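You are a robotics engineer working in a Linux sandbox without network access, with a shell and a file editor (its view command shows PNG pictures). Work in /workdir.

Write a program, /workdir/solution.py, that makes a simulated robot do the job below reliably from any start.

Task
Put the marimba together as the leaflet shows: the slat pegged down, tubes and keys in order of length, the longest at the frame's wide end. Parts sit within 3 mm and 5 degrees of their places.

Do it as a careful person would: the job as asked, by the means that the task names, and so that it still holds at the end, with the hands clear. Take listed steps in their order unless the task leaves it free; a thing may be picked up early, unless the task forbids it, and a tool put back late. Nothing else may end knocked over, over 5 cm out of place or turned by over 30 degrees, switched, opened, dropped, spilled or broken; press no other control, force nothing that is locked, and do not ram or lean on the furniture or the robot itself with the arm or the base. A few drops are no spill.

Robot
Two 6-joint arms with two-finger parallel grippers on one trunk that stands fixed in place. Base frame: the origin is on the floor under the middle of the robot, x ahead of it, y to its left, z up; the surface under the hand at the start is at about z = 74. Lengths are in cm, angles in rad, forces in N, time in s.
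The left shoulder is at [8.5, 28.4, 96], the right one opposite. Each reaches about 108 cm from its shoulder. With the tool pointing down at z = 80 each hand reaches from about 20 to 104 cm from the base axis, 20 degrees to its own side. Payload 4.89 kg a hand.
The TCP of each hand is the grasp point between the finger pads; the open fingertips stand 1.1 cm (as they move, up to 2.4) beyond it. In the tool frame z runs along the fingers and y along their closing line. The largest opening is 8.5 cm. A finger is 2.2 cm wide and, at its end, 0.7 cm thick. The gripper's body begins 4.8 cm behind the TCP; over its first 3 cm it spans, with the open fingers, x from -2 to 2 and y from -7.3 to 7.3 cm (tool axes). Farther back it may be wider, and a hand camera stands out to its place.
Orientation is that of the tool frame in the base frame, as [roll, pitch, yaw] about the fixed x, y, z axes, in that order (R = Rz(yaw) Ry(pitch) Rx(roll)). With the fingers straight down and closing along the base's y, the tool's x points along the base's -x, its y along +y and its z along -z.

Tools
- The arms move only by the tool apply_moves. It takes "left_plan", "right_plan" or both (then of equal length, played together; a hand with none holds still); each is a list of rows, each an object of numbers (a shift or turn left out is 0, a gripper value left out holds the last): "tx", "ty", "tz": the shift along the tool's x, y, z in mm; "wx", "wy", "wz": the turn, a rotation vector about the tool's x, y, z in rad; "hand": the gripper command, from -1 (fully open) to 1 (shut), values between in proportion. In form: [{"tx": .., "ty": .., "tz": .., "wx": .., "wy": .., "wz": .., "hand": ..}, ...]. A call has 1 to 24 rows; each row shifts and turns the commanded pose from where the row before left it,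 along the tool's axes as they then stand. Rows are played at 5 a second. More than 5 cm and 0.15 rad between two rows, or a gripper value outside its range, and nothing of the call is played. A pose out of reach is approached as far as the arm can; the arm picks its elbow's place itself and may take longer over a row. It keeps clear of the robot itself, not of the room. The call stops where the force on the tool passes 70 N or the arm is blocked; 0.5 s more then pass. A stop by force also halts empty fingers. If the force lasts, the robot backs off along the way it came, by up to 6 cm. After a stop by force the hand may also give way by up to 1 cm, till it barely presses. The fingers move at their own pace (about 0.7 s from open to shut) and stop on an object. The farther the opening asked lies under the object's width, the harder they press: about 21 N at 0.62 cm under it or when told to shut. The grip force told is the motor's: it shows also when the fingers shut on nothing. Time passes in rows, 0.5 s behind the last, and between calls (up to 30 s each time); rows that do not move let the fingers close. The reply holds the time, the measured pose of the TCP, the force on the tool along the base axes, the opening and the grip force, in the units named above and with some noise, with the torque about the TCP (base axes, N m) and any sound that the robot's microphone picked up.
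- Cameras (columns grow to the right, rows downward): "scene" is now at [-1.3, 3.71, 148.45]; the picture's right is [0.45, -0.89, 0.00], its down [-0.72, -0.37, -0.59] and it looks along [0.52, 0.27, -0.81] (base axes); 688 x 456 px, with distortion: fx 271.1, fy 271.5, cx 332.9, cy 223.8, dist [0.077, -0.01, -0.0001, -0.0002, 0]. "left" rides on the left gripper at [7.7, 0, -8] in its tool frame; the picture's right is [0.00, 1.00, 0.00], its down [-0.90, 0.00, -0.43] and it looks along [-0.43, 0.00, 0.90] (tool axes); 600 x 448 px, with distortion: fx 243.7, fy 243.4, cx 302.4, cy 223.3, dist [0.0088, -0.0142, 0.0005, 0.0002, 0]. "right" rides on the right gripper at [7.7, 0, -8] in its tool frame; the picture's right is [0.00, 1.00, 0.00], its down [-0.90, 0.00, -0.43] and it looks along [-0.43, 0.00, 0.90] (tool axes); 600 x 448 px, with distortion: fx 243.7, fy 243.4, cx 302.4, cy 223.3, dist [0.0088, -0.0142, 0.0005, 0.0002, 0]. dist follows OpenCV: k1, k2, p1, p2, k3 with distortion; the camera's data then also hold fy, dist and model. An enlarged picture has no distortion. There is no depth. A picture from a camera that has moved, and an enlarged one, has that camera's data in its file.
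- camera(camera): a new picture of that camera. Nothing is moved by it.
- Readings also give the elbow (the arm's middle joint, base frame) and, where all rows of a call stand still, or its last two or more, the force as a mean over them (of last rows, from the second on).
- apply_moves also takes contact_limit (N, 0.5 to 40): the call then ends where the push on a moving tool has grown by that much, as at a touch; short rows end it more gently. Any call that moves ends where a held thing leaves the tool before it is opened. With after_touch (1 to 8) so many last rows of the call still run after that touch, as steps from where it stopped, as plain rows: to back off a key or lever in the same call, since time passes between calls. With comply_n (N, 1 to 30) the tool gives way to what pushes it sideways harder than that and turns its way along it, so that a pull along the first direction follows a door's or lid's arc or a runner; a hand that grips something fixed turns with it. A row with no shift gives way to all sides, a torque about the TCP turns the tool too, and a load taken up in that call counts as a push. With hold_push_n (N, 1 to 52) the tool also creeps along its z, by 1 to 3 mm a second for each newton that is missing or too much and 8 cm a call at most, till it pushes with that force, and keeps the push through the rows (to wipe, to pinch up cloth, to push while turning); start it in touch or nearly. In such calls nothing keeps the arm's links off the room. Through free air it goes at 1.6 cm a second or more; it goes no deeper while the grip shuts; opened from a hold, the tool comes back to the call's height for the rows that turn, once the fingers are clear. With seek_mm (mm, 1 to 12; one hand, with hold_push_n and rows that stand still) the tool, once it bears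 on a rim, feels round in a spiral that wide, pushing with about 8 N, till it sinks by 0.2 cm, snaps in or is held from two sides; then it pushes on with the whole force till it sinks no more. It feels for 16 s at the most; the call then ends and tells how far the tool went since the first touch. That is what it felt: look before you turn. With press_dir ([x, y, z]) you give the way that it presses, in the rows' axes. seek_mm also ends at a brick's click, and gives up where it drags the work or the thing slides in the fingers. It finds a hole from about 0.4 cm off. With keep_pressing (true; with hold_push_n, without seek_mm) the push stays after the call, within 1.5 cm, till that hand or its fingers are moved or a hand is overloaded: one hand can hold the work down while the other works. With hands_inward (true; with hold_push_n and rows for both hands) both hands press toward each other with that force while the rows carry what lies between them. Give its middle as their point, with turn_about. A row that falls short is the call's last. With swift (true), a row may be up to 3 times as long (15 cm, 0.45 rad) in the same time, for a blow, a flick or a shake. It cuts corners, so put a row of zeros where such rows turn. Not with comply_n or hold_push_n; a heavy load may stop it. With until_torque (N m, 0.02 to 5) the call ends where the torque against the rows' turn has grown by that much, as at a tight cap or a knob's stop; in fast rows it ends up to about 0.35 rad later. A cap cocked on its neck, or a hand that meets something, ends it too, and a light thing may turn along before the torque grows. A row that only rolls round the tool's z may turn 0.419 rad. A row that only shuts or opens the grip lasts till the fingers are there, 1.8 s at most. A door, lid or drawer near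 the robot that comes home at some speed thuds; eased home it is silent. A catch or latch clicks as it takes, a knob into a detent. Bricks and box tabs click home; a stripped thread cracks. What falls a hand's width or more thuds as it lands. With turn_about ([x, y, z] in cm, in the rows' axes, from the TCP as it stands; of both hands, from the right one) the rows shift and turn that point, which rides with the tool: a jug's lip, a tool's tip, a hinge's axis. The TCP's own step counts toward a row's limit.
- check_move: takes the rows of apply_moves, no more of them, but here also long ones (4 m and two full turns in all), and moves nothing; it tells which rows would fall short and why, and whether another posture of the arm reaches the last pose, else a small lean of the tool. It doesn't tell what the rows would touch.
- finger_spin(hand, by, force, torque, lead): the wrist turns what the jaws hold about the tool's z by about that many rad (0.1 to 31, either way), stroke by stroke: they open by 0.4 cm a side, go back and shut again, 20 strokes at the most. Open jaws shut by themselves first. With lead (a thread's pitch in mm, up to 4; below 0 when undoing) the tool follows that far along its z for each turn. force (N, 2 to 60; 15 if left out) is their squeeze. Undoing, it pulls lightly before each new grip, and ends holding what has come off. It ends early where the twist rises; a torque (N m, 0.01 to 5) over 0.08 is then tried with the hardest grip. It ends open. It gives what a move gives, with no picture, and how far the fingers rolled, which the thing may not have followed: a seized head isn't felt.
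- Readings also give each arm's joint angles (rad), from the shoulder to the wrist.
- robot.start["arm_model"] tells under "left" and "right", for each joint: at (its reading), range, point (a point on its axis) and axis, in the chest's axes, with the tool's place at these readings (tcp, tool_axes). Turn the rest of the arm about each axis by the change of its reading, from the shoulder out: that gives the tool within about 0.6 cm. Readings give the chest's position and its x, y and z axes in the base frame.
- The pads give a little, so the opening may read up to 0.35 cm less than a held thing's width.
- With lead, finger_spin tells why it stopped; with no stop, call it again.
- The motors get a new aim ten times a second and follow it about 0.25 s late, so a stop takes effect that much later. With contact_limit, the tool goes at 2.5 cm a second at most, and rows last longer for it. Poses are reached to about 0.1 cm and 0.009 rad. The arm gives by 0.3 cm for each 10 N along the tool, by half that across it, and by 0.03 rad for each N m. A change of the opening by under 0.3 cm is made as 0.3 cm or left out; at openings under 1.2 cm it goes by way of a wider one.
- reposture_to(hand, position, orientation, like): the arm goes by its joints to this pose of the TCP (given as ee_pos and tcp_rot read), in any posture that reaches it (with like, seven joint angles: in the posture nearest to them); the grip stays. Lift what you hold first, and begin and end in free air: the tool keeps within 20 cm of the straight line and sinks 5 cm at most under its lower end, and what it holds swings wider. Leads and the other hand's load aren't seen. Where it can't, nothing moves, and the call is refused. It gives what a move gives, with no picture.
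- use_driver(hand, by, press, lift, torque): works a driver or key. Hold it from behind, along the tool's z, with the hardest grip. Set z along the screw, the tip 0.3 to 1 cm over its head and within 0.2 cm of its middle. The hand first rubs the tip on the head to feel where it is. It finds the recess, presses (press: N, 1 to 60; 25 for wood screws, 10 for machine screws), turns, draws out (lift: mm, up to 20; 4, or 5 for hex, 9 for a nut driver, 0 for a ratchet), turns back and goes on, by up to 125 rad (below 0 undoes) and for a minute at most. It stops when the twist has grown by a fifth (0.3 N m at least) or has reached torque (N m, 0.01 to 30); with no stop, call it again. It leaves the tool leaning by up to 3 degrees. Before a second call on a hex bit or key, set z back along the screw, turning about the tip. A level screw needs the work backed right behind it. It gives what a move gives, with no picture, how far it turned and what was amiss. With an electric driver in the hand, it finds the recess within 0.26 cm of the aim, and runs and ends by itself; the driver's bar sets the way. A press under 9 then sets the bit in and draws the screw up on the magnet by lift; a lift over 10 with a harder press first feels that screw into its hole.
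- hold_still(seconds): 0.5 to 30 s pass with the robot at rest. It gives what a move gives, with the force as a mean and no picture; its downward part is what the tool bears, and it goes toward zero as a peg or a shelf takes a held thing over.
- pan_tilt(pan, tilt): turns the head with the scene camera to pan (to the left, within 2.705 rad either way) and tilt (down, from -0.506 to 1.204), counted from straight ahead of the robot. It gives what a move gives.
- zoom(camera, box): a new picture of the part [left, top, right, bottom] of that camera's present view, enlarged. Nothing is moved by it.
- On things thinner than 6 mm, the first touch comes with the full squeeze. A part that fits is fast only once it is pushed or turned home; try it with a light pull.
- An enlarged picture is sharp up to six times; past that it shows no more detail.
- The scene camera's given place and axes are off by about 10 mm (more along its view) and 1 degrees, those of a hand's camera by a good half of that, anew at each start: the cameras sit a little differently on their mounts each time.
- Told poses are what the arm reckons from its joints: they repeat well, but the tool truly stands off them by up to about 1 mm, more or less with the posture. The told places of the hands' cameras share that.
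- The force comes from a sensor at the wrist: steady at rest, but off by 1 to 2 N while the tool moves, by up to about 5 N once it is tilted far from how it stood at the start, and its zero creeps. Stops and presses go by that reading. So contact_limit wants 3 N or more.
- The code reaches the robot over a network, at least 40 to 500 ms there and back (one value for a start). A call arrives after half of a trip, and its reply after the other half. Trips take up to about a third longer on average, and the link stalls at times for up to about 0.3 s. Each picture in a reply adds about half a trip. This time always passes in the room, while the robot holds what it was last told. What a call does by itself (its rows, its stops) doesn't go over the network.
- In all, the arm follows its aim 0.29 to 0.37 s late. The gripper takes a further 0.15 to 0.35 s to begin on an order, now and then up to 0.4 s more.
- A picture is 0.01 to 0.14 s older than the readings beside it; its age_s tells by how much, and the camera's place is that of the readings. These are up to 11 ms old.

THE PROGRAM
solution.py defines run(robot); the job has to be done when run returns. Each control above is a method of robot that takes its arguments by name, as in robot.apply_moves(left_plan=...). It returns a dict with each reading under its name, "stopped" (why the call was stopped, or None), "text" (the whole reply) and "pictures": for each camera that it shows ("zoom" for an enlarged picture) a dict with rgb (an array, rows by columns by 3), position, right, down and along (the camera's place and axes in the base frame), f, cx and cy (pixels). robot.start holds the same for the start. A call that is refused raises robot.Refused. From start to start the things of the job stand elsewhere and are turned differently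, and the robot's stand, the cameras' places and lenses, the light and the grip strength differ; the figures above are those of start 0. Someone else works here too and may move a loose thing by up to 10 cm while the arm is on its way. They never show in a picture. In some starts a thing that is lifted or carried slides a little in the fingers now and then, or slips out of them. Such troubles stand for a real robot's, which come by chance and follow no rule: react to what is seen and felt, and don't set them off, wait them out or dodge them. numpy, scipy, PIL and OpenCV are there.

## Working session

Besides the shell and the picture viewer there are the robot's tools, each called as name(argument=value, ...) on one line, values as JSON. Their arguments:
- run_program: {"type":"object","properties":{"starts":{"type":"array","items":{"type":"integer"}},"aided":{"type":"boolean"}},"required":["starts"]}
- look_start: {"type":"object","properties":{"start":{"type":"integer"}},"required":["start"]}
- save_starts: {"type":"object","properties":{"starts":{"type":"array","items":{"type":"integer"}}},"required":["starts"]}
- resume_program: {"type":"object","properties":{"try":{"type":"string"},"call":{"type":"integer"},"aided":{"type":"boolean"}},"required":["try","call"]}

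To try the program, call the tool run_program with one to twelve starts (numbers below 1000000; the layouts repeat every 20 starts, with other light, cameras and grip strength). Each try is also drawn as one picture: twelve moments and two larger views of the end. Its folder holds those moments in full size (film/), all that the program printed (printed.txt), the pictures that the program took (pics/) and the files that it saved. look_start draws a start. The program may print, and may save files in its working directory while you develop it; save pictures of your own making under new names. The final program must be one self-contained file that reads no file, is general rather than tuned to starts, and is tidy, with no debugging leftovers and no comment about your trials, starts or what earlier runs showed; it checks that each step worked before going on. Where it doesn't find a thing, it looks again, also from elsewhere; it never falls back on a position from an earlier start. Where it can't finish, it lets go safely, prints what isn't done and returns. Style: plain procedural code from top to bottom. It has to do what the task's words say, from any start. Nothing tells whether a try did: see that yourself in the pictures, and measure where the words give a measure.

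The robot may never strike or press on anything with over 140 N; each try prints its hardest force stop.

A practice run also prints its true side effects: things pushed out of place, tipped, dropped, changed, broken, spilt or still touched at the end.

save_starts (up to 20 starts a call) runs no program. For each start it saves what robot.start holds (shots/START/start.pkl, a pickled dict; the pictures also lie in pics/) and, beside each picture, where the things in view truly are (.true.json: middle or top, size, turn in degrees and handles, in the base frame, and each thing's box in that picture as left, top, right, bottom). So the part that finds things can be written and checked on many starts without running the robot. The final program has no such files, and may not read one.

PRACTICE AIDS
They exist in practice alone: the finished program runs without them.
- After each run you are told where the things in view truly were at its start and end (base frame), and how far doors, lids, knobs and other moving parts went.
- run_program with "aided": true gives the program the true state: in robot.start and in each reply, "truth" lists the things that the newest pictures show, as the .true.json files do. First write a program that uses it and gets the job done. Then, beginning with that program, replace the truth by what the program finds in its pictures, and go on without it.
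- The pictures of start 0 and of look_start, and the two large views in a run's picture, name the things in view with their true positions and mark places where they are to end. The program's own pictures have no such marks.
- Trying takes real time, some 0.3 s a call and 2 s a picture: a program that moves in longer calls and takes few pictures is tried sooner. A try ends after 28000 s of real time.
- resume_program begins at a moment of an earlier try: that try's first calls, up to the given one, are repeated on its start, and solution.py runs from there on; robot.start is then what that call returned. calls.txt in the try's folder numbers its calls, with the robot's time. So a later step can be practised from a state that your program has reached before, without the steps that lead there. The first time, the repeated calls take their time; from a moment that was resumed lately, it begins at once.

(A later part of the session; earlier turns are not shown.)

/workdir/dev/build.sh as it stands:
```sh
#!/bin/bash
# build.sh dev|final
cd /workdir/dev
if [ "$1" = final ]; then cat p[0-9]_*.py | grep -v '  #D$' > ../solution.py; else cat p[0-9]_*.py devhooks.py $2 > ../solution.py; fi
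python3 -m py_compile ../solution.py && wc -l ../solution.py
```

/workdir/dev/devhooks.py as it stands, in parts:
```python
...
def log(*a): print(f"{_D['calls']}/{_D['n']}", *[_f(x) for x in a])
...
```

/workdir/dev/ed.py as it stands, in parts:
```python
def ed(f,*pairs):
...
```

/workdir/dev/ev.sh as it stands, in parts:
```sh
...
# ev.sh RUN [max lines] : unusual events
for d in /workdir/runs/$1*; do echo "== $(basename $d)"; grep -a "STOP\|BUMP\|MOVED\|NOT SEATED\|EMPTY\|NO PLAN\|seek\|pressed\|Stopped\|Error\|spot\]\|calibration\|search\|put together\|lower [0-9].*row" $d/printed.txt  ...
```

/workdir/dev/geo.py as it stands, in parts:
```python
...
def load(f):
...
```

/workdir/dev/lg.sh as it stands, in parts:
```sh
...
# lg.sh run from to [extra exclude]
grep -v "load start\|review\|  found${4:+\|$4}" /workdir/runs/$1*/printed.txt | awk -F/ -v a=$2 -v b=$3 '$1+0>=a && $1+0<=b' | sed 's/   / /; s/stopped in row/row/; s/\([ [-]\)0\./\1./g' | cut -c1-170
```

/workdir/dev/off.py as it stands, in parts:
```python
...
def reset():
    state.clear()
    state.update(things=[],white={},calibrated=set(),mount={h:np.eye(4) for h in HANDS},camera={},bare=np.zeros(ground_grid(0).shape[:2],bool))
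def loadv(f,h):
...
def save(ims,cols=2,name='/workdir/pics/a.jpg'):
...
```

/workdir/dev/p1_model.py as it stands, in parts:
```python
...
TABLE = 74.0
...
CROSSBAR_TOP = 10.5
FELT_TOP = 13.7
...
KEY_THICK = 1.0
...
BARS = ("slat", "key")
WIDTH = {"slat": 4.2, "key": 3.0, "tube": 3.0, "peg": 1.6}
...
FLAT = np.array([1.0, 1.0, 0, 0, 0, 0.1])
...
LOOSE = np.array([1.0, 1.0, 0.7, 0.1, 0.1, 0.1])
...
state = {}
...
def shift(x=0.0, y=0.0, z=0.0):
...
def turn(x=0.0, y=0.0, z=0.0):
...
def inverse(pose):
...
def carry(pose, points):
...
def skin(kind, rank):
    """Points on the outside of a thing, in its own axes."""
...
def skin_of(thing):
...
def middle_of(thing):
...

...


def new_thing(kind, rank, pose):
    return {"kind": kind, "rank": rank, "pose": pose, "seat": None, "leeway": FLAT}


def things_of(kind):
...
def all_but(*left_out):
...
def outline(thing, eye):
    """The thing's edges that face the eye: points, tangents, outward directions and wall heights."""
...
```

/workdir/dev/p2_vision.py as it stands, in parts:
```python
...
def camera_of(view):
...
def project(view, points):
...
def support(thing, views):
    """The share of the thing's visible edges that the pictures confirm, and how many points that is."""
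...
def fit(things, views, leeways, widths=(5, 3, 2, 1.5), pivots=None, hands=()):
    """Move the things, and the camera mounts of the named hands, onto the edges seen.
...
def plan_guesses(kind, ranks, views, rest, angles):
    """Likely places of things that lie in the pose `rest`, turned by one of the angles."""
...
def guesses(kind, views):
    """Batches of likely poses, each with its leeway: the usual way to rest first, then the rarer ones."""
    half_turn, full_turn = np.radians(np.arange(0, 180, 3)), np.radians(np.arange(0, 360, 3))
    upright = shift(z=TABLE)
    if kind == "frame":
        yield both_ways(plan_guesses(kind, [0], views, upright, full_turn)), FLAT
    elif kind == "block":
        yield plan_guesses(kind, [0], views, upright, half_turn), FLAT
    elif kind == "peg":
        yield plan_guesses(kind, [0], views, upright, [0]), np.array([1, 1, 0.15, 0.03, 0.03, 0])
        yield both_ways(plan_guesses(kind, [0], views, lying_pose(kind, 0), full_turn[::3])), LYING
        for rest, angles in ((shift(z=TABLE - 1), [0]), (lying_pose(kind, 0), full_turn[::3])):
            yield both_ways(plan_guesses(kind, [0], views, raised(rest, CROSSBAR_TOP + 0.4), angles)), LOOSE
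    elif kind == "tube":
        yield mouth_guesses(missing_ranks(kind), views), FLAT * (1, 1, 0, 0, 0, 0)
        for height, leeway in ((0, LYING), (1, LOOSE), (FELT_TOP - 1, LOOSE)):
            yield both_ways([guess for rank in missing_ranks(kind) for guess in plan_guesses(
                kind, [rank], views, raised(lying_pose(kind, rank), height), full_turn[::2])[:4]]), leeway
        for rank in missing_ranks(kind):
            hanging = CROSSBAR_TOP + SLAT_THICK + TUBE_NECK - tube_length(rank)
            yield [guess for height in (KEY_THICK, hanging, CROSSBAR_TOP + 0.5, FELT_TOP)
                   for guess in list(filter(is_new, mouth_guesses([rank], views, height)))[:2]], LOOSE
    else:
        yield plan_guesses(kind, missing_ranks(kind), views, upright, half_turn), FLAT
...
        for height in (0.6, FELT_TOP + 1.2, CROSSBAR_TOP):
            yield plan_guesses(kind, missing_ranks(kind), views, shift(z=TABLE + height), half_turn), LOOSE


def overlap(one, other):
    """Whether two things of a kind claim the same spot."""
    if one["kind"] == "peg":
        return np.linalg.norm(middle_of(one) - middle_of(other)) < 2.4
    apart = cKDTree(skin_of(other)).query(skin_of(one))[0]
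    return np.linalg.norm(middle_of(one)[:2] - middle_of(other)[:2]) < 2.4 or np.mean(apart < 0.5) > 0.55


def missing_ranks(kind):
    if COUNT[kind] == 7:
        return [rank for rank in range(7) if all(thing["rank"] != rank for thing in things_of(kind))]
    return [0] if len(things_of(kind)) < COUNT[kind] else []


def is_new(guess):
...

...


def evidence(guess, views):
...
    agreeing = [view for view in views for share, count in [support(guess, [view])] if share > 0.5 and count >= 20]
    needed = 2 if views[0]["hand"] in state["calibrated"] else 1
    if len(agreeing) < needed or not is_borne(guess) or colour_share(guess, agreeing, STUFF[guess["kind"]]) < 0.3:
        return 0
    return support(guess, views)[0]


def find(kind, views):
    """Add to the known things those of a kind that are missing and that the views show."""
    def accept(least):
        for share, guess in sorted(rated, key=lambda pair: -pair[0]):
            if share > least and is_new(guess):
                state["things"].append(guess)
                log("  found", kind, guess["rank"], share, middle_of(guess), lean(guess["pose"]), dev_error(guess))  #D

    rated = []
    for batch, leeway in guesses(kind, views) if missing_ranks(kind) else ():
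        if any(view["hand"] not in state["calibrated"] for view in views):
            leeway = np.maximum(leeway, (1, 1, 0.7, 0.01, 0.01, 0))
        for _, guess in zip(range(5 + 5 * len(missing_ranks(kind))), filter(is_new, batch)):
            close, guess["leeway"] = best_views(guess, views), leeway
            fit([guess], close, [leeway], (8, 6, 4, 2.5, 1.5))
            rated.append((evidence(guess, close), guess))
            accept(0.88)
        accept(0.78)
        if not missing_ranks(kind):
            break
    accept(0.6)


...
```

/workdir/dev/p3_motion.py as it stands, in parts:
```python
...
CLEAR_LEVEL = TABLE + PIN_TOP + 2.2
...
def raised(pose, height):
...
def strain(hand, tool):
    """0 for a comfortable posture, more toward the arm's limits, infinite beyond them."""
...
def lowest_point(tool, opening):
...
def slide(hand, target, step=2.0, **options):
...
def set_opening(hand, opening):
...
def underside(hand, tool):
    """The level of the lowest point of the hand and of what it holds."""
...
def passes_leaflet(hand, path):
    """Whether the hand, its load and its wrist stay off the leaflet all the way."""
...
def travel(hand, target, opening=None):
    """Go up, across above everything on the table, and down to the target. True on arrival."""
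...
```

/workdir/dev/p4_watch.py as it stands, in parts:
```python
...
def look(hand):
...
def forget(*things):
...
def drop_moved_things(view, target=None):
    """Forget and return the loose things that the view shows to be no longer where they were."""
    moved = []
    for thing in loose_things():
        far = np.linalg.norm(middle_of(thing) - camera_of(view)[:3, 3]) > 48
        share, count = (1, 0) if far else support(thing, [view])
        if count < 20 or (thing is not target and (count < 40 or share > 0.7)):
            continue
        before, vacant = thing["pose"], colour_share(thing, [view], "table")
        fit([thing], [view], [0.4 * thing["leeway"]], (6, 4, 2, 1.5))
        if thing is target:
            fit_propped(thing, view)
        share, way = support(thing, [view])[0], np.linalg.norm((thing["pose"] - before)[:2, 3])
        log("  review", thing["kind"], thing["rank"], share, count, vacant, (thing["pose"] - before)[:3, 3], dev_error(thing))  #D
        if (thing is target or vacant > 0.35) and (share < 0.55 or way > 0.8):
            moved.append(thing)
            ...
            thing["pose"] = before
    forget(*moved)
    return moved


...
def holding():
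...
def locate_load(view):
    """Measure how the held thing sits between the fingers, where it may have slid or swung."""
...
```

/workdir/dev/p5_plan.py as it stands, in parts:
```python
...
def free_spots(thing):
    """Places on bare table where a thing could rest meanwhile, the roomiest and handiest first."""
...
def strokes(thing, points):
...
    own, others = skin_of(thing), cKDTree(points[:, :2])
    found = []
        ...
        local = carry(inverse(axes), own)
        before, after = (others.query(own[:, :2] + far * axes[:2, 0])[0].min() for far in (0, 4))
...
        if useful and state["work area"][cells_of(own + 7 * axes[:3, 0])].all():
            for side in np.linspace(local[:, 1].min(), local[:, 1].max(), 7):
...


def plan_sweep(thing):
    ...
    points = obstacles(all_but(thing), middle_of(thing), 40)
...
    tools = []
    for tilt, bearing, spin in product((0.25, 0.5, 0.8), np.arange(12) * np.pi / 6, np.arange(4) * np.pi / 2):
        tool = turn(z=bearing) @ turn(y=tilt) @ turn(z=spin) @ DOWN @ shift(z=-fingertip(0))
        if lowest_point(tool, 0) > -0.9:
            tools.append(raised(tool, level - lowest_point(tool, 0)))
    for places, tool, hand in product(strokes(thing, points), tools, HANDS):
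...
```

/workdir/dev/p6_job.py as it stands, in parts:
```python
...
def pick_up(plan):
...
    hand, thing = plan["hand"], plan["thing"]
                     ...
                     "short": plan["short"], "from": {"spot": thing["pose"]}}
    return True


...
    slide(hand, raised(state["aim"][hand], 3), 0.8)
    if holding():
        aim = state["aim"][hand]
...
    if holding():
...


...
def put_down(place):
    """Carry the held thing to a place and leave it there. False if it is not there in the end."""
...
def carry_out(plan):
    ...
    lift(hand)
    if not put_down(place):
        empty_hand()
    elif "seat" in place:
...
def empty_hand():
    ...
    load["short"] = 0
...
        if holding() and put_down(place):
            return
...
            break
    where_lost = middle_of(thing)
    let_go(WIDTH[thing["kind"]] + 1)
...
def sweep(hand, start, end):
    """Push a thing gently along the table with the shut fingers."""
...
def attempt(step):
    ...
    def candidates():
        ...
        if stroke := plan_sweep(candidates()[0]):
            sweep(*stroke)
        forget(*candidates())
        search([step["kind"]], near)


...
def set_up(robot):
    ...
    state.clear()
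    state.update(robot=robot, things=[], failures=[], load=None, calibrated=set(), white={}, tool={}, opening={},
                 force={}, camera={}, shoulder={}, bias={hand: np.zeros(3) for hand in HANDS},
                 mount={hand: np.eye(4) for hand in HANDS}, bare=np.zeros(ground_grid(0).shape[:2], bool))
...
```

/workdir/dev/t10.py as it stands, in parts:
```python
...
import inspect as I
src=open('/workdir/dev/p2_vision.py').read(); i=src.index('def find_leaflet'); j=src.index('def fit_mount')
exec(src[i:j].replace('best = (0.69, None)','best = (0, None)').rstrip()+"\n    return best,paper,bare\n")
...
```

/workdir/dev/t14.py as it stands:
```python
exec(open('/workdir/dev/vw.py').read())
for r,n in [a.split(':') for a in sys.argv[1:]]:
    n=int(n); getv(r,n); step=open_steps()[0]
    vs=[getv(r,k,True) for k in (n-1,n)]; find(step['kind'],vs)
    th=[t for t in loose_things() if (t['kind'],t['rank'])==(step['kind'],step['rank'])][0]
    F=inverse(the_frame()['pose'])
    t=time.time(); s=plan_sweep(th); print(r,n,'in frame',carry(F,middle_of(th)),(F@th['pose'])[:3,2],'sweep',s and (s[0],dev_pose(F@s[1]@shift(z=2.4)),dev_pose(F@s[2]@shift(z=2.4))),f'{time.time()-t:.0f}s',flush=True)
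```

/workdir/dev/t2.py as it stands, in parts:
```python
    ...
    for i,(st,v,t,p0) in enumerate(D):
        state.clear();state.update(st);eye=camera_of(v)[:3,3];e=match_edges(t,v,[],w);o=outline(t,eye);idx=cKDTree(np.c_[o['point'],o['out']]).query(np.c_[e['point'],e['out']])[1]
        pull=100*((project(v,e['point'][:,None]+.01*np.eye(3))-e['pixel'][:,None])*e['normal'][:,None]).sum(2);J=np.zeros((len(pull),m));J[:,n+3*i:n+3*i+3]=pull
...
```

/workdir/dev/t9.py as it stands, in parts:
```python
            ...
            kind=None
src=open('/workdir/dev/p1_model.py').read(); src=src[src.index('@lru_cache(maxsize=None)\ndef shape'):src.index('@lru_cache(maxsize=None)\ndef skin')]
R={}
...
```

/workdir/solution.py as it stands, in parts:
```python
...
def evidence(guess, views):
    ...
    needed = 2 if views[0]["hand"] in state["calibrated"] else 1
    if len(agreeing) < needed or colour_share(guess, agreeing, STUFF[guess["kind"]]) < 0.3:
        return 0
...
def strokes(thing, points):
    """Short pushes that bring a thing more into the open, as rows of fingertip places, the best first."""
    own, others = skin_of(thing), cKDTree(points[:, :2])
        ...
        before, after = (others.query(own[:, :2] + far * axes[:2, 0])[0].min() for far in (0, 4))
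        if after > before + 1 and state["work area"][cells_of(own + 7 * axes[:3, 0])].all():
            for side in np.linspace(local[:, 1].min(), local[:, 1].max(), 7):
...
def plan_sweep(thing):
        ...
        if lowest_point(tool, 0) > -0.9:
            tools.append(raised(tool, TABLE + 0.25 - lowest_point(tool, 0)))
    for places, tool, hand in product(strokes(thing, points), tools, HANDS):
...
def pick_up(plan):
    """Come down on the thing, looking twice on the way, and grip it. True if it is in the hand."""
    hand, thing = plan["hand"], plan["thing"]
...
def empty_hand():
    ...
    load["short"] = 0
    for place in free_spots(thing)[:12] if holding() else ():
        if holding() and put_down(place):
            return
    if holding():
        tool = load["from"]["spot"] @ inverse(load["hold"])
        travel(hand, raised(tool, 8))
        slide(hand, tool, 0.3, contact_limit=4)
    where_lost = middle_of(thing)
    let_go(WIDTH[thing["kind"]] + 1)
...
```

View /workdir/pics/a.jpg

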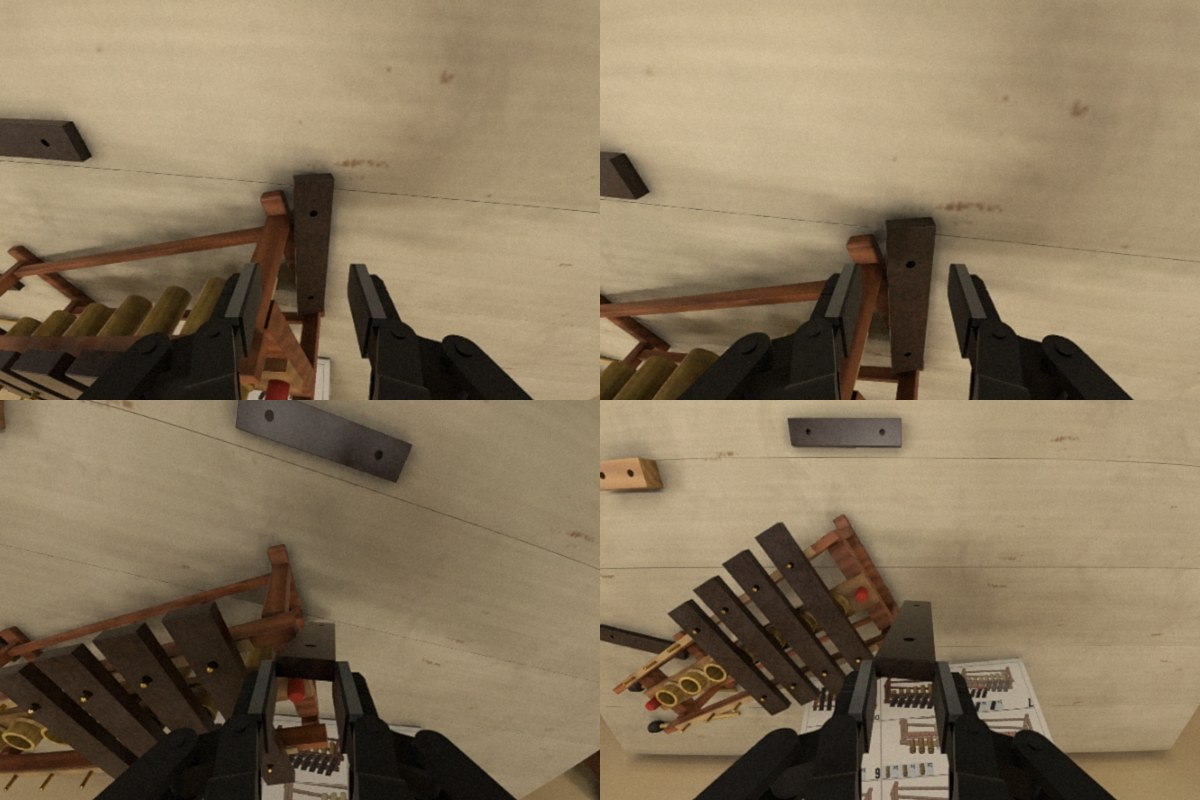

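```bash
cd /workdir/dev; cat ed.py; python3 - <<'E'
def rep(f,a,b):
    s=open(f).read(); assert s.count(a)==1,(f,a,s.count(a)); open(f,'w').write(s.replace(a,b))
rep('p6_job.py','''    """Come down on the thing, looking twice on the way, and grip it. True if it is in the hand."""''','''    """Come down on the thing, looking twice on the way, and grip it. True if the fingers closed on it."""''')
rep('p6_job.py','''    slide(hand, raised(state["aim"][hand], 3), 0.8)
    return True
''','''    return True


def lift(hand):
    """Raise the held thing to the carrying height and see how it hangs, so that it catches on nothing."""
    slide(hand, raised(state["aim"][hand], 3), 0.8)
    if holding():
        aim = state["aim"][hand]
        slide(hand, raised(aim, max(CLEAR_LEVEL - underside(hand, aim), 0)), 2.5)
    if holding():
        locate_load(look(hand))
''')
rep('p6_job.py','''        return
    if not put_down(place):''','''        return
    lift(hand)
    if not put_down(place):''')
rep('p6_job.py','''    for place in free_spots(thing)[:12] if holding() else ():
        if holding() and put_down(place):
            return
    if holding():
        tool = load["from"]["spot"] @ inverse(load["hold"])
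        travel(hand, raised(tool, 8))
        slide(hand, tool, 0.3, contact_limit=4)
''','''    places = free_spots(thing)[:12] + [load["from"]] if holding() else []
    for place in places:
        if holding() and put_down(place):
            return
    for place in places:
        x, y, _ = middle_of({**thing, "pose": place["spot"]}) - middle_of(thing)
        above = shift(x, y) @ state["aim"][hand]
        if holding() and np.isfinite(strain(hand, above)) and travel(hand, above):
            slide(hand, raised(above, TABLE - underside(hand, above)), 0.4, contact_limit=4)
            break
''')
rep('p1_model.py','''def new_thing(''','''def on_edge(thing):
    return thing["kind"] in BARS and abs(thing["pose"][2, 1]) > 0.8


def new_thing(''')
rep('p2_vision.py','''        for height in (0.6, FELT_TOP + 1.2, CROSSBAR_TOP):
''','''        edgewise = shift(z=TABLE + WIDTH[kind] / 2) @ turn(x=np.pi / 2) @ shift(z=-KEY_THICK / 2)
        yield plan_guesses(kind, missing_ranks(kind), views, edgewise, half_turn), FLAT
        for height in (0.6, FELT_TOP + 1.2, CROSSBAR_TOP):
''')
rep('p2_vision.py','''def evidence(guess, views):
    """The support of a guess, if it has the right colour and two calibrated views agree on it."""
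''','''def is_borne(guess):
    """Whether the table or another part is there for a thing to rest on."""
    own = skin_of(guess)
    return own[:, 2].min() < TABLE + 3 or any(cKDTree(skin_of(other)).query(own)[0].min() < 1
                                              for other in all_but(*things_of("leaflet")))


def evidence(guess, views):
    """The support of a guess, if it can rest there, has the right colour and two views agree on it."""
''')
rep('p2_vision.py','''    if len(agreeing) < needed or colour_share''','''    if len(agreeing) < needed or not is_borne(guess) or colour_share''')
rep('p5_plan.py','''    """Short pushes that bring a thing more into the open, as rows of fingertip places, the best first."""''','''    """Short pushes that bring a thing into the open or tip a bar off its edge, as rows of fingertip places."""''')
rep('p5_plan.py','''        if after > before + 1 and state''','''        useful = abs(axes[:3, 0] @ thing["pose"][:3, 2]) > 0.98 if on_edge(thing) else after > before + 1
        if useful and state''')
rep('p5_plan.py','''    tools = []
''','''    level = TABLE + (WIDTH[thing["kind"]] - 0.8 if on_edge(thing) else 0.25)
    tools = []
''')
rep('p5_plan.py','''TABLE + 0.25 - lowest_point(tool, 0)''','''level - lowest_point(tool, 0)''')
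E
python3 t14.py 029_start47:134 029_start47:137 029_start47:139 028_start57:123 028_start57:125
```

```text
def ed(f,*pairs):
    s=open(f).read()
    for a,b in zip(pairs[::2],pairs[1::2]):
        if isinstance(a,tuple):
            i=s.index(a[0]);j=s.index(a[1],i);s=s[:i]+b+s[j:]
        else:
            assert s.count(a)==1,(s.count(a),a)
            s=s.replace(a,b)
    open(f,'w').write(s)
0/0   found key 5 0.78 [68.41 -30.18 75.50] 1.57 err[-0.09 -0.08 0.00]
029_start47 134 in frame [ 24.05 -16.6    1.46] [ 0.97  0.26 -0.  ] sweep ('right', array([ 25.99, -16.09,   2.43,   1.08,   0.25]), array([ 21.64, -17.24,   2.44,   1.08,   0.25])) 0sTraceback (most recent call last):
  File "/workdir/dev/t14.py", line 5, in <module>
    th=[t for t in loose_things() if (t['kind'],t['rank'])==(step['kind'],step['rank'])][0]
       ~~~~~~~~~~~~~~~~~~~~~~~~~~~~~~~~~~~~~~~~~~~~~~~~~~~~~~~~~~~~~~~~~~~~~~~~~~~~~~~~~^^^
IndexError: list index out of range
```

```bash
cd /workdir/dev; cat > x3.py <<'E'

_rng = [None]; _n=[0]
_steps = steps
def steps(): return [s for s in _steps() if s["kind"]=="key"]
_lift = lift
def lift(hand):
    _lift(hand)
    if _rng[0] is None: _rng[0] = np.random.default_rng(int(np.asarray(state["robot"].start["pictures"]["left"]["rgb"], np.int64).sum()))
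    rng=_rng[0]
    if holding() and rng.random()<0.6:
        aim=state["aim"][hand]; r=rng.uniform(.5,.85)*rng.choice([-1,1])
        if np.isinf(strain(hand,raised(aim,3)@turn(x=r))): r=-r
        if np.isinf(strain(hand,raised(aim,3)@turn(x=r))) or not passes_leaflet(hand,[raised(aim,3)@turn(x=r)]): return
        slide(hand, raised(aim,3)@turn(x=r)); load=state["load"]
        set_opening(hand, 6); set_opening(hand, 0); log("STOP TESTDROP", load["thing"]["rank"], r)
        slide(hand, raised(aim,3))
E
./build.sh dev x3.py
```

```text
1965 ../solution.py
```

run_program(starts=[47,42,50,44], aided=true)

```text
start 47: the program ran to its end; ended at 1389 s after 625 calls; force stops 0; side effects: marimba beater was pushed out of place; marimba key was dropped, not set down; marimba key was dropped, not set down; marimba key was dropped, not set down; marimba key was dropped, not set down; picture: runs/030_start47/film.png
truly, at the start (base frame, cm): marimba frame middle [61.8, 20.1, 81.7], turned -74.0 degrees; tube slat middle [41.5, 22.5, 74.4], turned -93.0 degrees; slat peg middle [45.3, -15.9, 76.1], turned -95.0 degrees; slat peg middle [58.0, -32.8, 76.1], turned -13.0 degrees; longest bamboo tube middle [42.3, -6.8, 79.8], turned 49.0 degrees; longest marimba key middle [61.0, 54.5, 74.5], turned 0.0 degrees; second longest bamboo tube middle [38.3, 68.0, 79.3], turned 31.0 degrees; second longest marimba key middle [48.6, 59.8, 74.5], turned 179.0 degrees; third longest bamboo tube middle [49.0, -5.8, 78.9], turned -158.0 degrees; third longest marimba key middle [79.6, 54.4, 74.5], turned 94.0 degrees; middle bamboo tube middle [36.4, 48.7, 78.4], turned -99.0 degrees; middle marimba key middle [62.0, -12.3, 74.5], turned -4.0 degrees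; third shortest bamboo tube middle [41.1, -20.8, 78.0], turned 177.0 degrees; third shortest marimba key middle [54.9, 57.1, 74.5], turned 177.0 degrees; second shortest bamboo tube middle [41.9, 60.8, 77.5], turned -42.0 degrees; second shortest marimba key middle [70.5, -14.7, 74.5], turned 11.0 degrees
truly, at the end (base frame, cm): marimba frame middle [61.8, 20.1, 81.7], turned -74.0 degrees; tube slat middle [41.5, 22.5, 74.4], turned -93.0 degrees; slat peg middle [45.3, -15.9, 76.1], turned -95.0 degrees; slat peg middle [58.0, -32.8, 76.1], turned -13.0 degrees; longest bamboo tube middle [42.3, -6.8, 79.8], turned 49.0 degrees; longest marimba key middle [57.9, 34.0, 88.2], turned -74.0 degrees; second longest marimba key middle [59.2, 29.4, 88.2], turned 106.0 degrees; third longest bamboo tube middle [49.0, -5.8, 78.9], turned -158.0 degrees; third longest marimba key middle [60.5, 24.7, 88.2], turned 106.0 degrees; middle bamboo tube middle [48.7, 16.4, 75.6], turned 7.0 degrees; middle marimba key middle [61.8, 20.1, 88.2], turned -74.0 degrees; third shortest bamboo tube middle [41.1, -20.8, 78.0], turned 177.0 degrees; third shortest marimba key middle [63.0, 15.5, 88.2], turned 106.0 degrees; second shortest bamboo tube middle [51.8, 5.5, 77.6], turned -101.0 degrees; second shortest marimba key middle [87.4, -11.5, 75.2], turned -177.0 degrees; shortest bamboo tube middle [37.8, -13.0, 77.1], turned -91.0 degrees

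start 42: the program ran to its end; ended at 1738 s after 749 calls; force stops 0; side effects: marimba key was dropped, not set down; marimba key was dropped, not set down; marimba key was dropped, not set down; marimba key was dropped, not set down; marimba key was dropped, not set down; picture: runs/030_start42/film.png
truly, at the start (base frame, cm): marimba frame middle [62.1, 16.3, 81.7], turned -83.0 degrees; tube slat middle [44.7, 15.5, 74.4], turned -94.0 degrees; slat peg middle [55.2, -17.0, 76.1], turned 151.0 degrees; slat peg middle [48.2, -30.6, 76.1], turned 95.0 degrees; longest bamboo tube middle [44.5, -12.9, 79.8], turned -62.0 degrees; longest marimba key middle [65.6, 53.0, 74.5], turned 0.0 degrees; second longest bamboo tube middle [44.6, 57.9, 79.3], turned 4.0 degrees; second longest marimba key middle [52.7, 57.3, 74.5], turned -178.0 degrees; third longest bamboo tube middle [52.3, -9.6, 78.9], turned -44.0 degrees; third longest marimba key middle [81.6, 51.4, 74.5], turned -84.0 degrees; middle bamboo tube middle [41.5, 40.6, 78.4], turned -99.0 degrees; middle marimba key middle [66.8, -20.7, 74.5], turned 5.0 degrees; third shortest bamboo tube middle [42.5, -31.3, 78.0], turned 155.0 degrees; third shortest marimba key middle [60.2, 51.1, 74.5], turned -3.0 degrees; second shortest bamboo tube middle [42.1, 47.4, 77.5], turned -157.0 degrees; second shortest marimba key middle [72.5, -14.8, 74.5], turned -2.0 degrees
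truly, at the end (base frame, cm): marimba frame middle [62.2, 16.3, 81.7], turned -83.0 degrees; tube slat middle [44.7, 15.5, 74.4], turned -94.0 degrees; slat peg middle [46.5, -18.8, 74.8], turned 102.0 degrees; slat peg middle [48.2, -30.6, 76.1], turned 95.0 degrees; longest bamboo tube middle [44.5, -12.9, 79.8], turned -62.0 degrees; longest marimba key middle [60.4, 30.6, 88.2], turned -83.0 degrees; second longest marimba key middle [60.9, 25.7, 88.2], turned -82.0 degrees; third longest bamboo tube middle [44.6, -5.9, 75.6], turned 92.0 degrees; third longest marimba key middle [61.7, 21.0, 88.2], turned -83.0 degrees; middle bamboo tube middle [42.7, 31.0, 76.2], turned 18.0 degrees; middle marimba key middle [62.2, 16.2, 88.2], turned -83.0 degrees; third shortest bamboo tube middle [42.5, -31.3, 78.0], turned 155.0 degrees; third shortest marimba key middle [62.9, 11.5, 88.2], turned -83.0 degrees; second shortest bamboo tube middle [76.8, 38.0, 77.6], turned -148.0 degrees; second shortest marimba key middle [63.4, 6.7, 88.2], turned -83.0 degrees; shortest bamboo tube middle [45.8, -23.3, 77.1], turned 139.0 degrees

start 50: the program ran to its end; ended at 1073 s after 359 calls; force stops 0; side effects: none; picture: runs/030_start50/film.png
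truly, at the start (base frame, cm): marimba frame middle [57.4, 20.4, 81.7], turned -83.0 degrees; tube slat middle [38.3, 23.9, 74.4], turned -84.0 degrees; slat peg middle [48.6, -6.7, 76.1], turned -79.0 degrees; slat peg middle [49.6, -12.3, 76.1], turned -161.0 degrees; longest bamboo tube middle [38.2, 0.1, 79.8], turned 31.0 degrees; longest marimba key middle [63.6, 57.8, 74.5], turned -2.0 degrees; second longest bamboo tube middle [43.6, 63.0, 79.3], turned 178.0 degrees; second longest marimba key middle [49.3, 53.6, 74.5], turned 0.0 degrees; third longest bamboo tube middle [43.2, -8.8, 78.9], turned 30.0 degrees; third longest marimba key middle [76.6, 53.6, 74.5], turned 2.0 degrees; middle bamboo tube middle [36.3, 48.0, 78.4], turned -15.0 degrees; middle marimba key middle [60.5, -13.0, 74.5], turned 2.0 degrees; third shortest bamboo tube middle [41.7, -33.0, 78.0], turned -12.0 degrees; third shortest marimba key middle [56.3, 52.5, 74.5], turned 16.0 degrees; second shortest bamboo tube middle [43.7, 49.8, 77.5], turned 27.0 degrees; second shortest marimba key middle [71.2, -15.5, 74.5], turned -20.0 degrees
truly, at the end (base frame, cm): marimba frame middle [57.6, 20.3, 81.7], turned -83.0 degrees; tube slat middle [38.3, 23.9, 74.4], turned -84.0 degrees; slat peg middle [48.6, -6.7, 76.1], turned -79.0 degrees; slat peg middle [49.6, -12.3, 76.1], turned -161.0 degrees; longest bamboo tube middle [38.2, 0.1, 79.8], turned 31.0 degrees; longest marimba key middle [56.0, 34.6, 88.2], turned -82.0 degrees; second longest bamboo tube middle [43.1, 63.0, 79.4], turned 173.0 degrees; second longest marimba key middle [57.2, 28.1, 88.2], turned -83.0 degrees; third longest bamboo tube middle [43.2, -8.8, 78.9], turned 30.0 degrees; third longest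 marimba key middle [57.0, 25.0, 88.2], turned -83.0 degrees; middle bamboo tube middle [36.3, 48.0, 78.4], turned -15.0 degrees; middle marimba key middle [57.3, -13.3, 75.5], turned -171.0 degrees; third shortest bamboo tube middle [41.7, -33.0, 78.0], turned -12.0 degrees; third shortest marimba key middle [56.3, 52.5, 74.5], turned 16.0 degrees; second shortest bamboo tube middle [43.7, 49.8, 77.5], turned 27.0 degrees; second shortest marimba key middle [71.2, -15.5, 74.5], turned -20.0 degrees

start 44: the program ran to its end; ended at 1998 s after 482 calls; force stops 0; side effects: marimba tube on the floor; picture: runs/030_start44/film.png
truly, at the start (base frame, cm): marimba frame middle [54.0, 24.3, 81.7], turned -91.0 degrees; tube slat middle [36.9, 24.5, 74.4], turned -89.0 degrees; slat peg middle [35.1, -14.5, 76.1], turned 52.0 degrees; slat peg middle [45.9, -21.3, 76.1], turned -19.0 degrees; longest bamboo tube middle [32.6, -0.8, 79.8], turned 0.0 degrees; longest marimba key middle [55.6, 63.7, 74.5], turned 1.0 degrees; second longest bamboo tube middle [30.6, 61.8, 79.3], turned 159.0 degrees; second longest marimba key middle [38.0, 58.4, 74.5], turned 8.0 degrees; third longest bamboo tube middle [42.7, -4.2, 78.9], turned -87.0 degrees; third longest marimba key middle [65.9, 62.5, 74.5], turned -174.0 degrees; middle bamboo tube middle [31.3, 49.6, 78.4], turned -169.0 degrees; middle marimba key middle [57.0, -12.1, 74.5], turned -7.0 degrees; third shortest bamboo tube middle [38.3, -27.7, 78.0], turned 33.0 degrees; third shortest marimba key middle [45.4, 62.6, 74.5], turned -6.0 degrees; second shortest bamboo tube middle [30.1, 56.0, 77.5], turned -95.0 degrees; second shortest marimba key middle [70.7, -14.1, 74.5],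 turned -27.0 degrees
truly, at the end (base frame, cm): marimba frame middle [54.0, 24.3, 81.7], turned -91.0 degrees; tube slat middle [36.9, 24.5, 74.4], turned -89.0 degrees; slat peg middle [35.1, -14.5, 76.1], turned 52.0 degrees; slat peg middle [45.9, -21.3, 76.1], turned -19.0 degrees; longest bamboo tube middle [32.6, -0.8, 79.8], turned 0.0 degrees; longest marimba key middle [65.2, 63.7, 75.6], turned 6.0 degrees; third longest bamboo tube middle [42.7, -4.2, 78.9], turned -87.0 degrees; third longest marimba key middle [66.1, 62.6, 74.5], turned -172.0 degrees; middle bamboo tube middle [28.6, 22.8, 1.6], turned 135.0 degrees; middle marimba key middle [57.0, -12.1, 74.5], turned -7.0 degrees; third shortest bamboo tube middle [38.3, -27.7, 78.0], turned 33.0 degrees; second shortest marimba key middle [70.7, -14.1, 74.5], turned -27.0 degrees; shortest bamboo tube middle [66.3, -1.6, 77.1], turned -144.0 degrees; shortest marimba key middle [50.9, -11.1, 74.5], turned 1.0 degrees
```

```bash
cd /workdir/dev; ./build.sh final > /dev/null; for s in 50 44; do echo "== $s"; grep -a "STOP\|BUMP\|MOVED\|NOT SEATED\|NO PLAN\|Stopped\|Error\|spot\]\|found key" ../runs/030_start$s/printed.txt | awk -F/ '$1>35 || /Stopped/' | sed 's/   / /; s/stopped in row/row/; s/\([ [-]\)0\./\1./g; s/; the commanded pose is now the measured one//; s/\([0-9]\.[0-9]\)[0-9]/\1/g' | cut -c1-110 | head -44; done
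```

```text
== 50
71/23 STOP TESTDROP 1 .70
78/25 found key 1 .97 [47.6 55.0 74.5] .00 err[-.05 -.14 -.00]
147/40 STOP TESTDROP 3 -.57
154/42 found key 3 .66 [58.2 -13.4 75.5] 1.5 err[.96 -.13 -.00]
154/42 NO PLAN key 4
154/42 STOP SWEEP left [56.8 -13.7 78.7 1.5 .25] [61.3 -13.0 78.7 1.5 .25]
173/47 found key 3 .91 [61.1 30.1 84.6] .01 err[3.8 43.4 9.1]
262/60 MOVED [[key 3]]
266/62 found key 3 .62 [58.6 43.9 74.7] .05 err[1.3 57.2 -.75]
269/63 MOVED [[key 3]]
284/70 found key 3 .64 [59.5 17.6 75.8] .47 err[2.2 30.9 .38]
284/70 NO PLAN key 4
288/72 found key 3 1.0 [53.0 33.8 76.2] .04 err[-4.2 47.1 .71]
290/73 MOVED [[key 3]]
331/90 found key 3 .66 [59.0 34.7 84.2] .42 err[1.7 48.0 8.7]
333/91 MOVED [[key 3]]
337/93 found key 3 .65 [65.9 -8.3 74.5] .00 err[8.6 4.9 -1.0]
340/94 MOVED [[key 3]]
358/99 found key 3 .62 [52.8 29.2 89.9] .03 err[-4.4 42.5 14.4]
Stopped: key 4 cannot be brought to its place
== 44
46/17 STOP TESTDROP 0 .78
55/20 found key 0 .81 [48.7 23.4 75.5] 1.5 err[-16.4 -40.2 -.10]
55/20 NO PLAN key 1
97/39 found key 0 .71 [48.9 22.7 75.5] 1.5 err[-16.2 -40.9 -.10]
97/39 NO PLAN key 1
137/57 found key 0 .73 [48.8 25.6 75.5] 1.5 err[-16.3 -38.0 -.10]
137/57 NO PLAN key 1
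148/62 found key 0 .75 [26.5 -22.9 75.5] 1.5 err[-38.6 -86.6 -.10]
148/62 PLAN tube 6 right .17 4.5 [spot] [33.7 -7.9 81.4 1.8 .00] [-.00 .00 7.4]
170/66 NO PLAN key 1
195/77 found key 0 .66 [65.9 64.5 74.5] .00 err[.70 .88 -1.1]
198/78 MOVED [[key 0]]
238/95 found key 0 .85 [49.0 19.2 75.5] 1.5 err[-16.1 -44.5 -.10]
238/95 NO PLAN key 1
280/112 found key 0 .86 [48.7 27.4 75.5] 1.5 err[-16.4 -36.2 -.10]
280/112 NO PLAN key 1
323/129 found key 0 .85 [48.9 20.9 75.5] 1.5 err[-16.2 -42.7 -.10]
323/129 NO PLAN key 1
364/146 found key 0 .86 [48.9 20.4 75.5] 1.5 err[-16.2 -43.2 -.10]
364/146 NO PLAN key 1
377/152 found key 0 .64 [26.6 47.4 75.5] 1.5 err[-38.5 -16.3 -.10]
377/152 PLAN tube 5 left .96 4.5 [spot] [30.1 56.2 82.3 1.5 .20] [-1.4 .00 8.1]
404/156 PLAN tube 3 left .66 4.5 [spot] [31.5 49.8 84.1 .52 .20] [-1.7 .00 9.9]
431/159 STOP TESTDROP 3 .59
445/163 found key 0 .68 [63.4 63.3 77.1] .10 err[-1.7 -.35 1.5]
451/166 found key 0 .61 [60.1 21.2 75.5] 1.5 err[-5.0 -42.4 -.10]
472/173 NO PLAN key 1
480/176 found key 0 .64 [51.0 -8.7 75.5] .16 err[-14.1 -72.4 -.09]
Stopped: key 1 cannot be brought to its place
```

```bash
cd /workdir/dev; python3 - <<'E'
from ed import ed
ed('p2_vision.py',
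('def is_borne(','def evidence('),'''def is_plausible(guess, views):
    """Whether an unusual pose is well in view, has something to rest on and has not misled twice before."""
    others = np.vstack([skin_of(thing) for thing in all_but(*things_of("leaflet"))] + [np.zeros((1, 3))])
    own, local = skin(guess["kind"], guess["rank"]), carry(inverse(guess["pose"]), others)
    borne = skin_of(guess)[:, 2].min() < TABLE + 0.5 or cKDTree(local).query(own)[0].min() < 1
    pierced = guess["kind"] in BARS and ((local > own.min(0) + 0.1) & (local < own.max(0) - 0.1)).all(1).sum() > 8
    in_view = sum(support(guess, [view])[1] > 0.3 * len(outline(guess, camera_of(view)[:3, 3])["point"])
                  for view in views)
    misled = sum(thing["kind"] == guess["kind"] and overlap(guess, thing) for thing in state["doubted"])
    return borne and not pierced and in_view >= 2 and misled < 2


''',
'''"""The support of a guess, if it can rest there, has the right colour and two views agree on it."""''','''"""The support of a guess, if it has the right colour and two calibrated views agree on it."""''',
''' or not is_borne(guess) or ''',' or ',
'''    for batch, leeway in guesses(kind, views) if missing_ranks(kind) else ():''','''    for rarity, (batch, leeway) in enumerate(guesses(kind, views) if missing_ranks(kind) else ()):''',
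'''            rated.append((evidence(guess, close), guess))
''','''            if not rarity or is_plausible(guess, close):
                rated.append((evidence(guess, close), guess))
''',
('''        edgewise = shift(''','''def overlap('''),'''        propped = plan_guesses(kind, missing_ranks(kind), views, shift(z=TABLE + 0.8), half_turn)
        edgewise = shift(z=WIDTH[kind] / 2 - 0.8) @ turn(x=np.pi / 2) @ shift(z=-KEY_THICK / 2)
        yield [{**guess, "pose": guess["pose"] @ edgewise} for guess in propped], FLAT
        yield propped, LOOSE
        for height in (FELT_TOP + 1.2, CROSSBAR_TOP):
            yield plan_guesses(kind, missing_ranks(kind), views, shift(z=TABLE + height), half_turn), LOOSE


''')
ed('p4_watch.py','''    forget(*moved)
    return moved''','''    state["doubted"] += moved
    forget(*moved)
    return moved''')
ed('p6_job.py','''            sweep(*stroke)
''','''            sweep(*stroke)
        else:
            state["doubted"] += candidates()
''',
'''    state.update(robot=robot, things=[], failures=[], load=None, calibrated=set(), white={}, tool={}, opening={},
                 force={}, camera={}, shoulder={}, bias''','''    state.update(robot=robot, things=[], failures=[], doubted=[], load=None, calibrated=set(), white={}, tool={},
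                 opening={}, force={}, camera={}, shoulder={}, bias''')
ed('vw.py',"state.clear();state.update(st);","state.clear();state['doubted']=[];state.update(st);")
ed('off.py',"state.update(things=[],","state.update(things=[],doubted=[],")
E
cat > t16.py <<'E'
# t16.py run:first:last ... : replay find() over the search views
exec(open('/workdir/dev/vw.py').read())
from multiprocessing import Pool
import io,contextlib
def one(a):
    r,f,l=a.split(':')[:3]; f=int(f); l=int(l); kind=(a.split(':')+['key'])[3]; out=a
    for n in range(f+1,l+1):
        getv(r,n); vs=[getv(r,k,True) for k in range(max(f,n-3),n+1)]
        b=io.StringIO()
        with contextlib.redirect_stdout(b): find(kind,vs)
        if b.getvalue(): return out+f' v{n} '+b.getvalue().strip()[12:]
    return out+' none'
for s in Pool(4).map(one,sys.argv[1:]): print(s)
E
python3 t16.py 030_start50:41:44 030_start50:43:47 030_start44:18:20 029_start47:133:137 029_start47:138:141 028_start57:120:123 029_start47:114:116 030_start44:36:39 030_start44:59:62 030_start44:92:95 030_start50:69:72 030_start50:59:62 029_start47:161:164 029_start47:177:180 029_start47:171:174
```

```text
030_start50:41:44 none
030_start50:43:47 none
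030_start44:18:20 none
029_start47:133:137 v134 key 5 0.78 [68.41 -30.18 75.50] 1.57 err[-0.09 -0.08 0.00]
029_start47:138:141 v139 key 5 0.86 [66.05 -28.63 75.50] 1.57 err[-0.05 -0.13 0.00]
028_start57:120:123 v123 key 4 0.85 [59.75 46.96 75.50] 1.57 err[0.05 -0.14 0.00]
029_start47:114:116 v116 key 4 0.74 [53.98 39.11 74.50] 0.00 err[-0.12 -0.29 -1.00]
030_start44:36:39 none
030_start44:59:62 none
030_start44:92:95 none
030_start50:69:72 none
030_start50:59:62 none
029_start47:161:164 v162 key 5 0.91 [66.07 -28.53 75.50] 1.57 err[-0.03 -0.03 0.00]
029_start47:177:180 v178 key 5 0.87 [66.09 -28.60 75.50] 1.57 err[-0.01 -0.10 0.00]
029_start47:171:174 none
```

```bash
cd /workdir/dev; cat > t17.py <<'E'
exec(open('/workdir/dev/vw.py').read())
ims=[]
for r,ns,rank in (('030_start50',(41,42,43),3),('030_start44',(18,19,20),0),('029_start47',(114,115,116),4)):
    getv(r,ns[1]); vs=[getv(r,k,True) for k in ns]
    c=np.array([q['centre'] for q in _D['truth'] if q['name']==NAMES[rank]+' marimba key'][0])
    for v in vs:
        p=project(v,c[None])[0]; ims.append(cv2.resize(cv2.getRectSubPix(v['rgb'],(200,150),tuple(map(float,p))),None,fx=1.7,fy=1.7))
    for i,(batch,lee) in enumerate(guesses('key',vs)):
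        for g in [g for g in batch if np.linalg.norm((middle_of(g)-c)[:2])<3][:2]:
            m=middle_of(g)-c; fit([g],vs,[lee],(8,6,4,2.5,1.5)); print(r,i,m,middle_of(g)-c,[(round(a,2),b) for v in vs for a,b in [support(g,[v])]],round(evidence(g,vs),2),is_plausible(g,vs),is_new(g))
        if i==2: break
save(ims,3)
E
python3 t17.py
```

```text
030_start50 0 [ 0.2 -0.  -1. ] [ 0.02  0.07 -1.  ] [(0.65, 71), (0.69, 97), (0.62, 70)] 0.66 False False
030_start50 0 [-2.2  1.8 -1. ] [-2.09  1.7  -1.  ] [(0.37, 82), (0.49, 81), (0.33, 86)] 0 True False
030_start50 1 [-0.1 -0.   0. ] [0.08 0.32 0.  ] [(0.55, 139), (0.51, 144), (0.52, 139)] 0.52 True False
030_start50 1 [-2.2  1.8  0. ] [-2.36  1.54  0.  ] [(0.42, 112), (0.63, 113), (0.45, 112)] 0 False False
030_start50 2 [-0.1 -0.  -0.2] [-0.06 -0.11 -0.06] [(0.86, 82), (0.95, 100), (0.81, 84)] 0.88 False False
030_start50 2 [-2.2  1.8 -0.2] [-2.1   1.62 -1.73] [(0.58, 60), (0.75, 50), (0.55, 60)] 0.62 True False
030_start44 0 [ 0.4  0.1 -1.1] [ 0.75  0.16 -1.1 ] [(0.68, 78), (0.53, 72), (0.51, 77)] 0.58 False False
030_start44 1 [ 0.4  0.1 -0.1] [ 1.08  0.12 -0.1 ] [(0.58, 117), (0.52, 117), (0.71, 123)] 0.61 False False
030_start44 2 [ 0.4  0.1 -0.3] [ 0.04 -0.03  0.09] [(0.89, 110), (0.84, 112), (0.94, 111)] 0.89 True False
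029_start47 0 [-0.2  0.1 -1. ] [-0.12 -0.29 -1.  ] [(0.6, 33), (0.0, 1), (0.86, 59)] 0.74 False True
029_start47 0 [-0.5 -2.6 -1. ] [-0.4  -2.66 -1.  ] [(0.46, 31), (0.09, 1), (0.36, 47)] 0 False True
029_start47 1 [0.1 0.1 0. ] [-0.04  0.77  0.  ] [(0.62, 60), (1.0, 2), (0.49, 131)] 0 False True
029_start47 2 [ 0.1  0.1 -0.2] [-0.05 -0.01  0.29] [(0.91, 39), (0.74, 16), (0.86, 87)] 0.86 False True
```

View /workdir/pics/a.jpg

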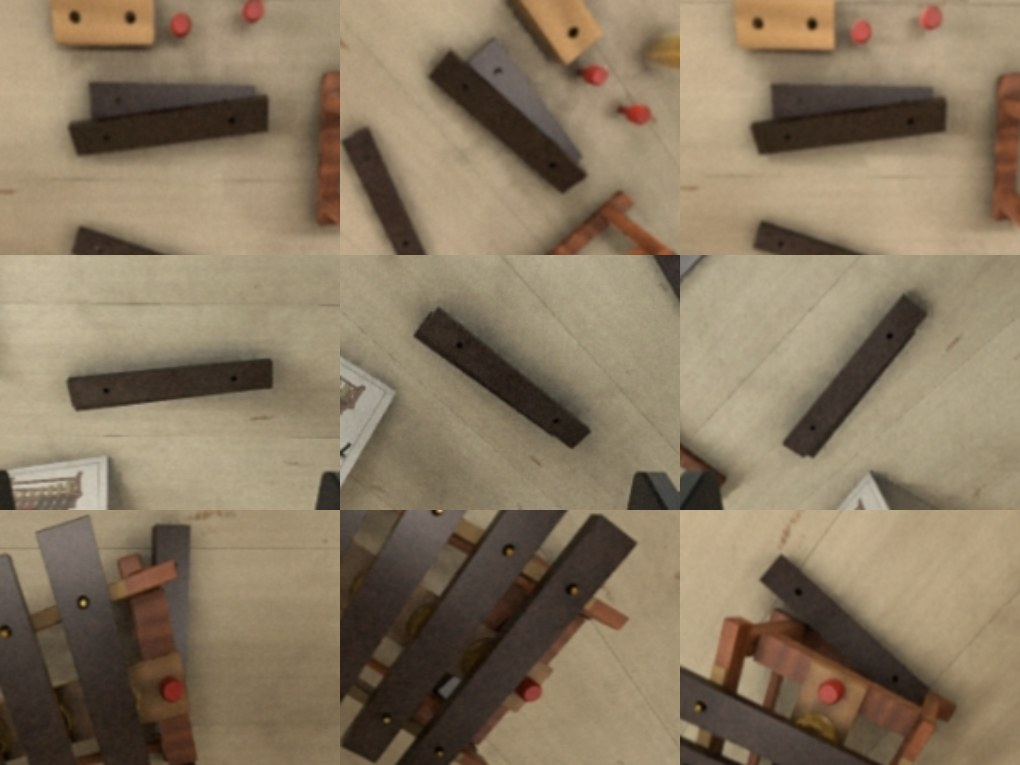

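```bash
cd /workdir/dev; grep -ah "found tube" ../runs/0{17,21,27,28,29}*/printed.txt | awk '$9>0.9{print $5}' | sort -n | head -8 | tr '\n' ' '; python3 - <<'E'
from ed import ed
ed('p2_vision.py',
('    if one["kind"] == "peg":\n        return np.linalg','def missing_ranks'),'''    way = middle_of(one) - middle_of(other)
    if one["kind"] == "peg":
        return np.linalg.norm(way) < 2.4
    if one["kind"] in BARS and abs(way[2]) > 0.7:
        return False
    apart = cKDTree(skin_of(other)).query(skin_of(one))[0]
    return np.linalg.norm(way[:2]) < 2.4 or np.mean(apart < 0.5) > 0.55


''',
'own.min(0) + 0.1) & (local < own.max(0) - 0.1)','own.min(0) + 0.2) & (local < own.max(0) - 0.2)',
'''            if not rarity or is_plausible(guess, close):
                rated.append((evidence(guess, close), guess))
''','''            share = evidence(guess, close)
            if not rarity or (share > 0.7 and is_plausible(guess, close)):
                rated.append((share, guess))
''')
E
python3 t16.py 030_start50:41:44 030_start50:43:47 030_start44:18:20 029_start47:133:137  028_start57:120:123 030_start44:36:39 030_start44:59:62 030_start44:92:95 030_start44:109:112 030_start44:126:129 030_start50:69:72 030_start50:59:62 030_start50:45:47 030_start50:87:90 030_start50:96:99 029_start47:171:174 029_start47:144:147 029_start47:182:184
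```

```text
0.61 0.62 0.63 0.64 0.64 0.64 0.66 0.67 030_start50:41:44 v42 key 3 0.91 [57.24 -13.39 75.47] 0.02 err[-0.06 -0.09 -0.03]
030_start50:43:47 v44 key 3 0.94 [57.22 -13.43 75.48] 0.12 err[-0.08 -0.13 -0.02]
030_start44:18:20 v19 key 0 0.87 [65.30 63.75 75.72] 0.15 err[0.10 0.05 0.12]
029_start47:133:137 v134 key 5 0.78 [68.41 -30.18 75.50] 1.57 err[-0.09 -0.08 0.00]
028_start57:120:123 v123 key 4 0.85 [59.75 46.96 75.50] 1.57 err[0.05 -0.14 0.00]
030_start44:36:39 none
030_start44:59:62 v61 key 0 0.85 [65.18 63.59 75.81] 0.03 err[-0.02 -0.11 0.21]
030_start44:92:95 v95 key 0 0.96 [65.17 63.64 75.68] 0.04 err[-0.03 -0.06 0.08]
030_start44:109:112 v112 key 0 0.94 [65.14 63.57 75.74] 0.03 err[-0.06 -0.13 0.14]
030_start44:126:129 v129 key 0 0.94 [65.18 63.61 75.71] 0.00 err[-0.02 -0.09 0.11]
030_start50:69:72 none
030_start50:59:62 none
030_start50:45:47 none
030_start50:87:90 v88 key 3 0.93 [57.28 -13.43 75.40] 0.24 err[-0.02 -0.13 -0.10]
030_start50:96:99 none
029_start47:171:174 none
029_start47:144:147 none
029_start47:182:184 v183 key 5 0.99 [66.05 -28.59 75.50] 1.57 err[-0.05 -0.09 0.00]
```

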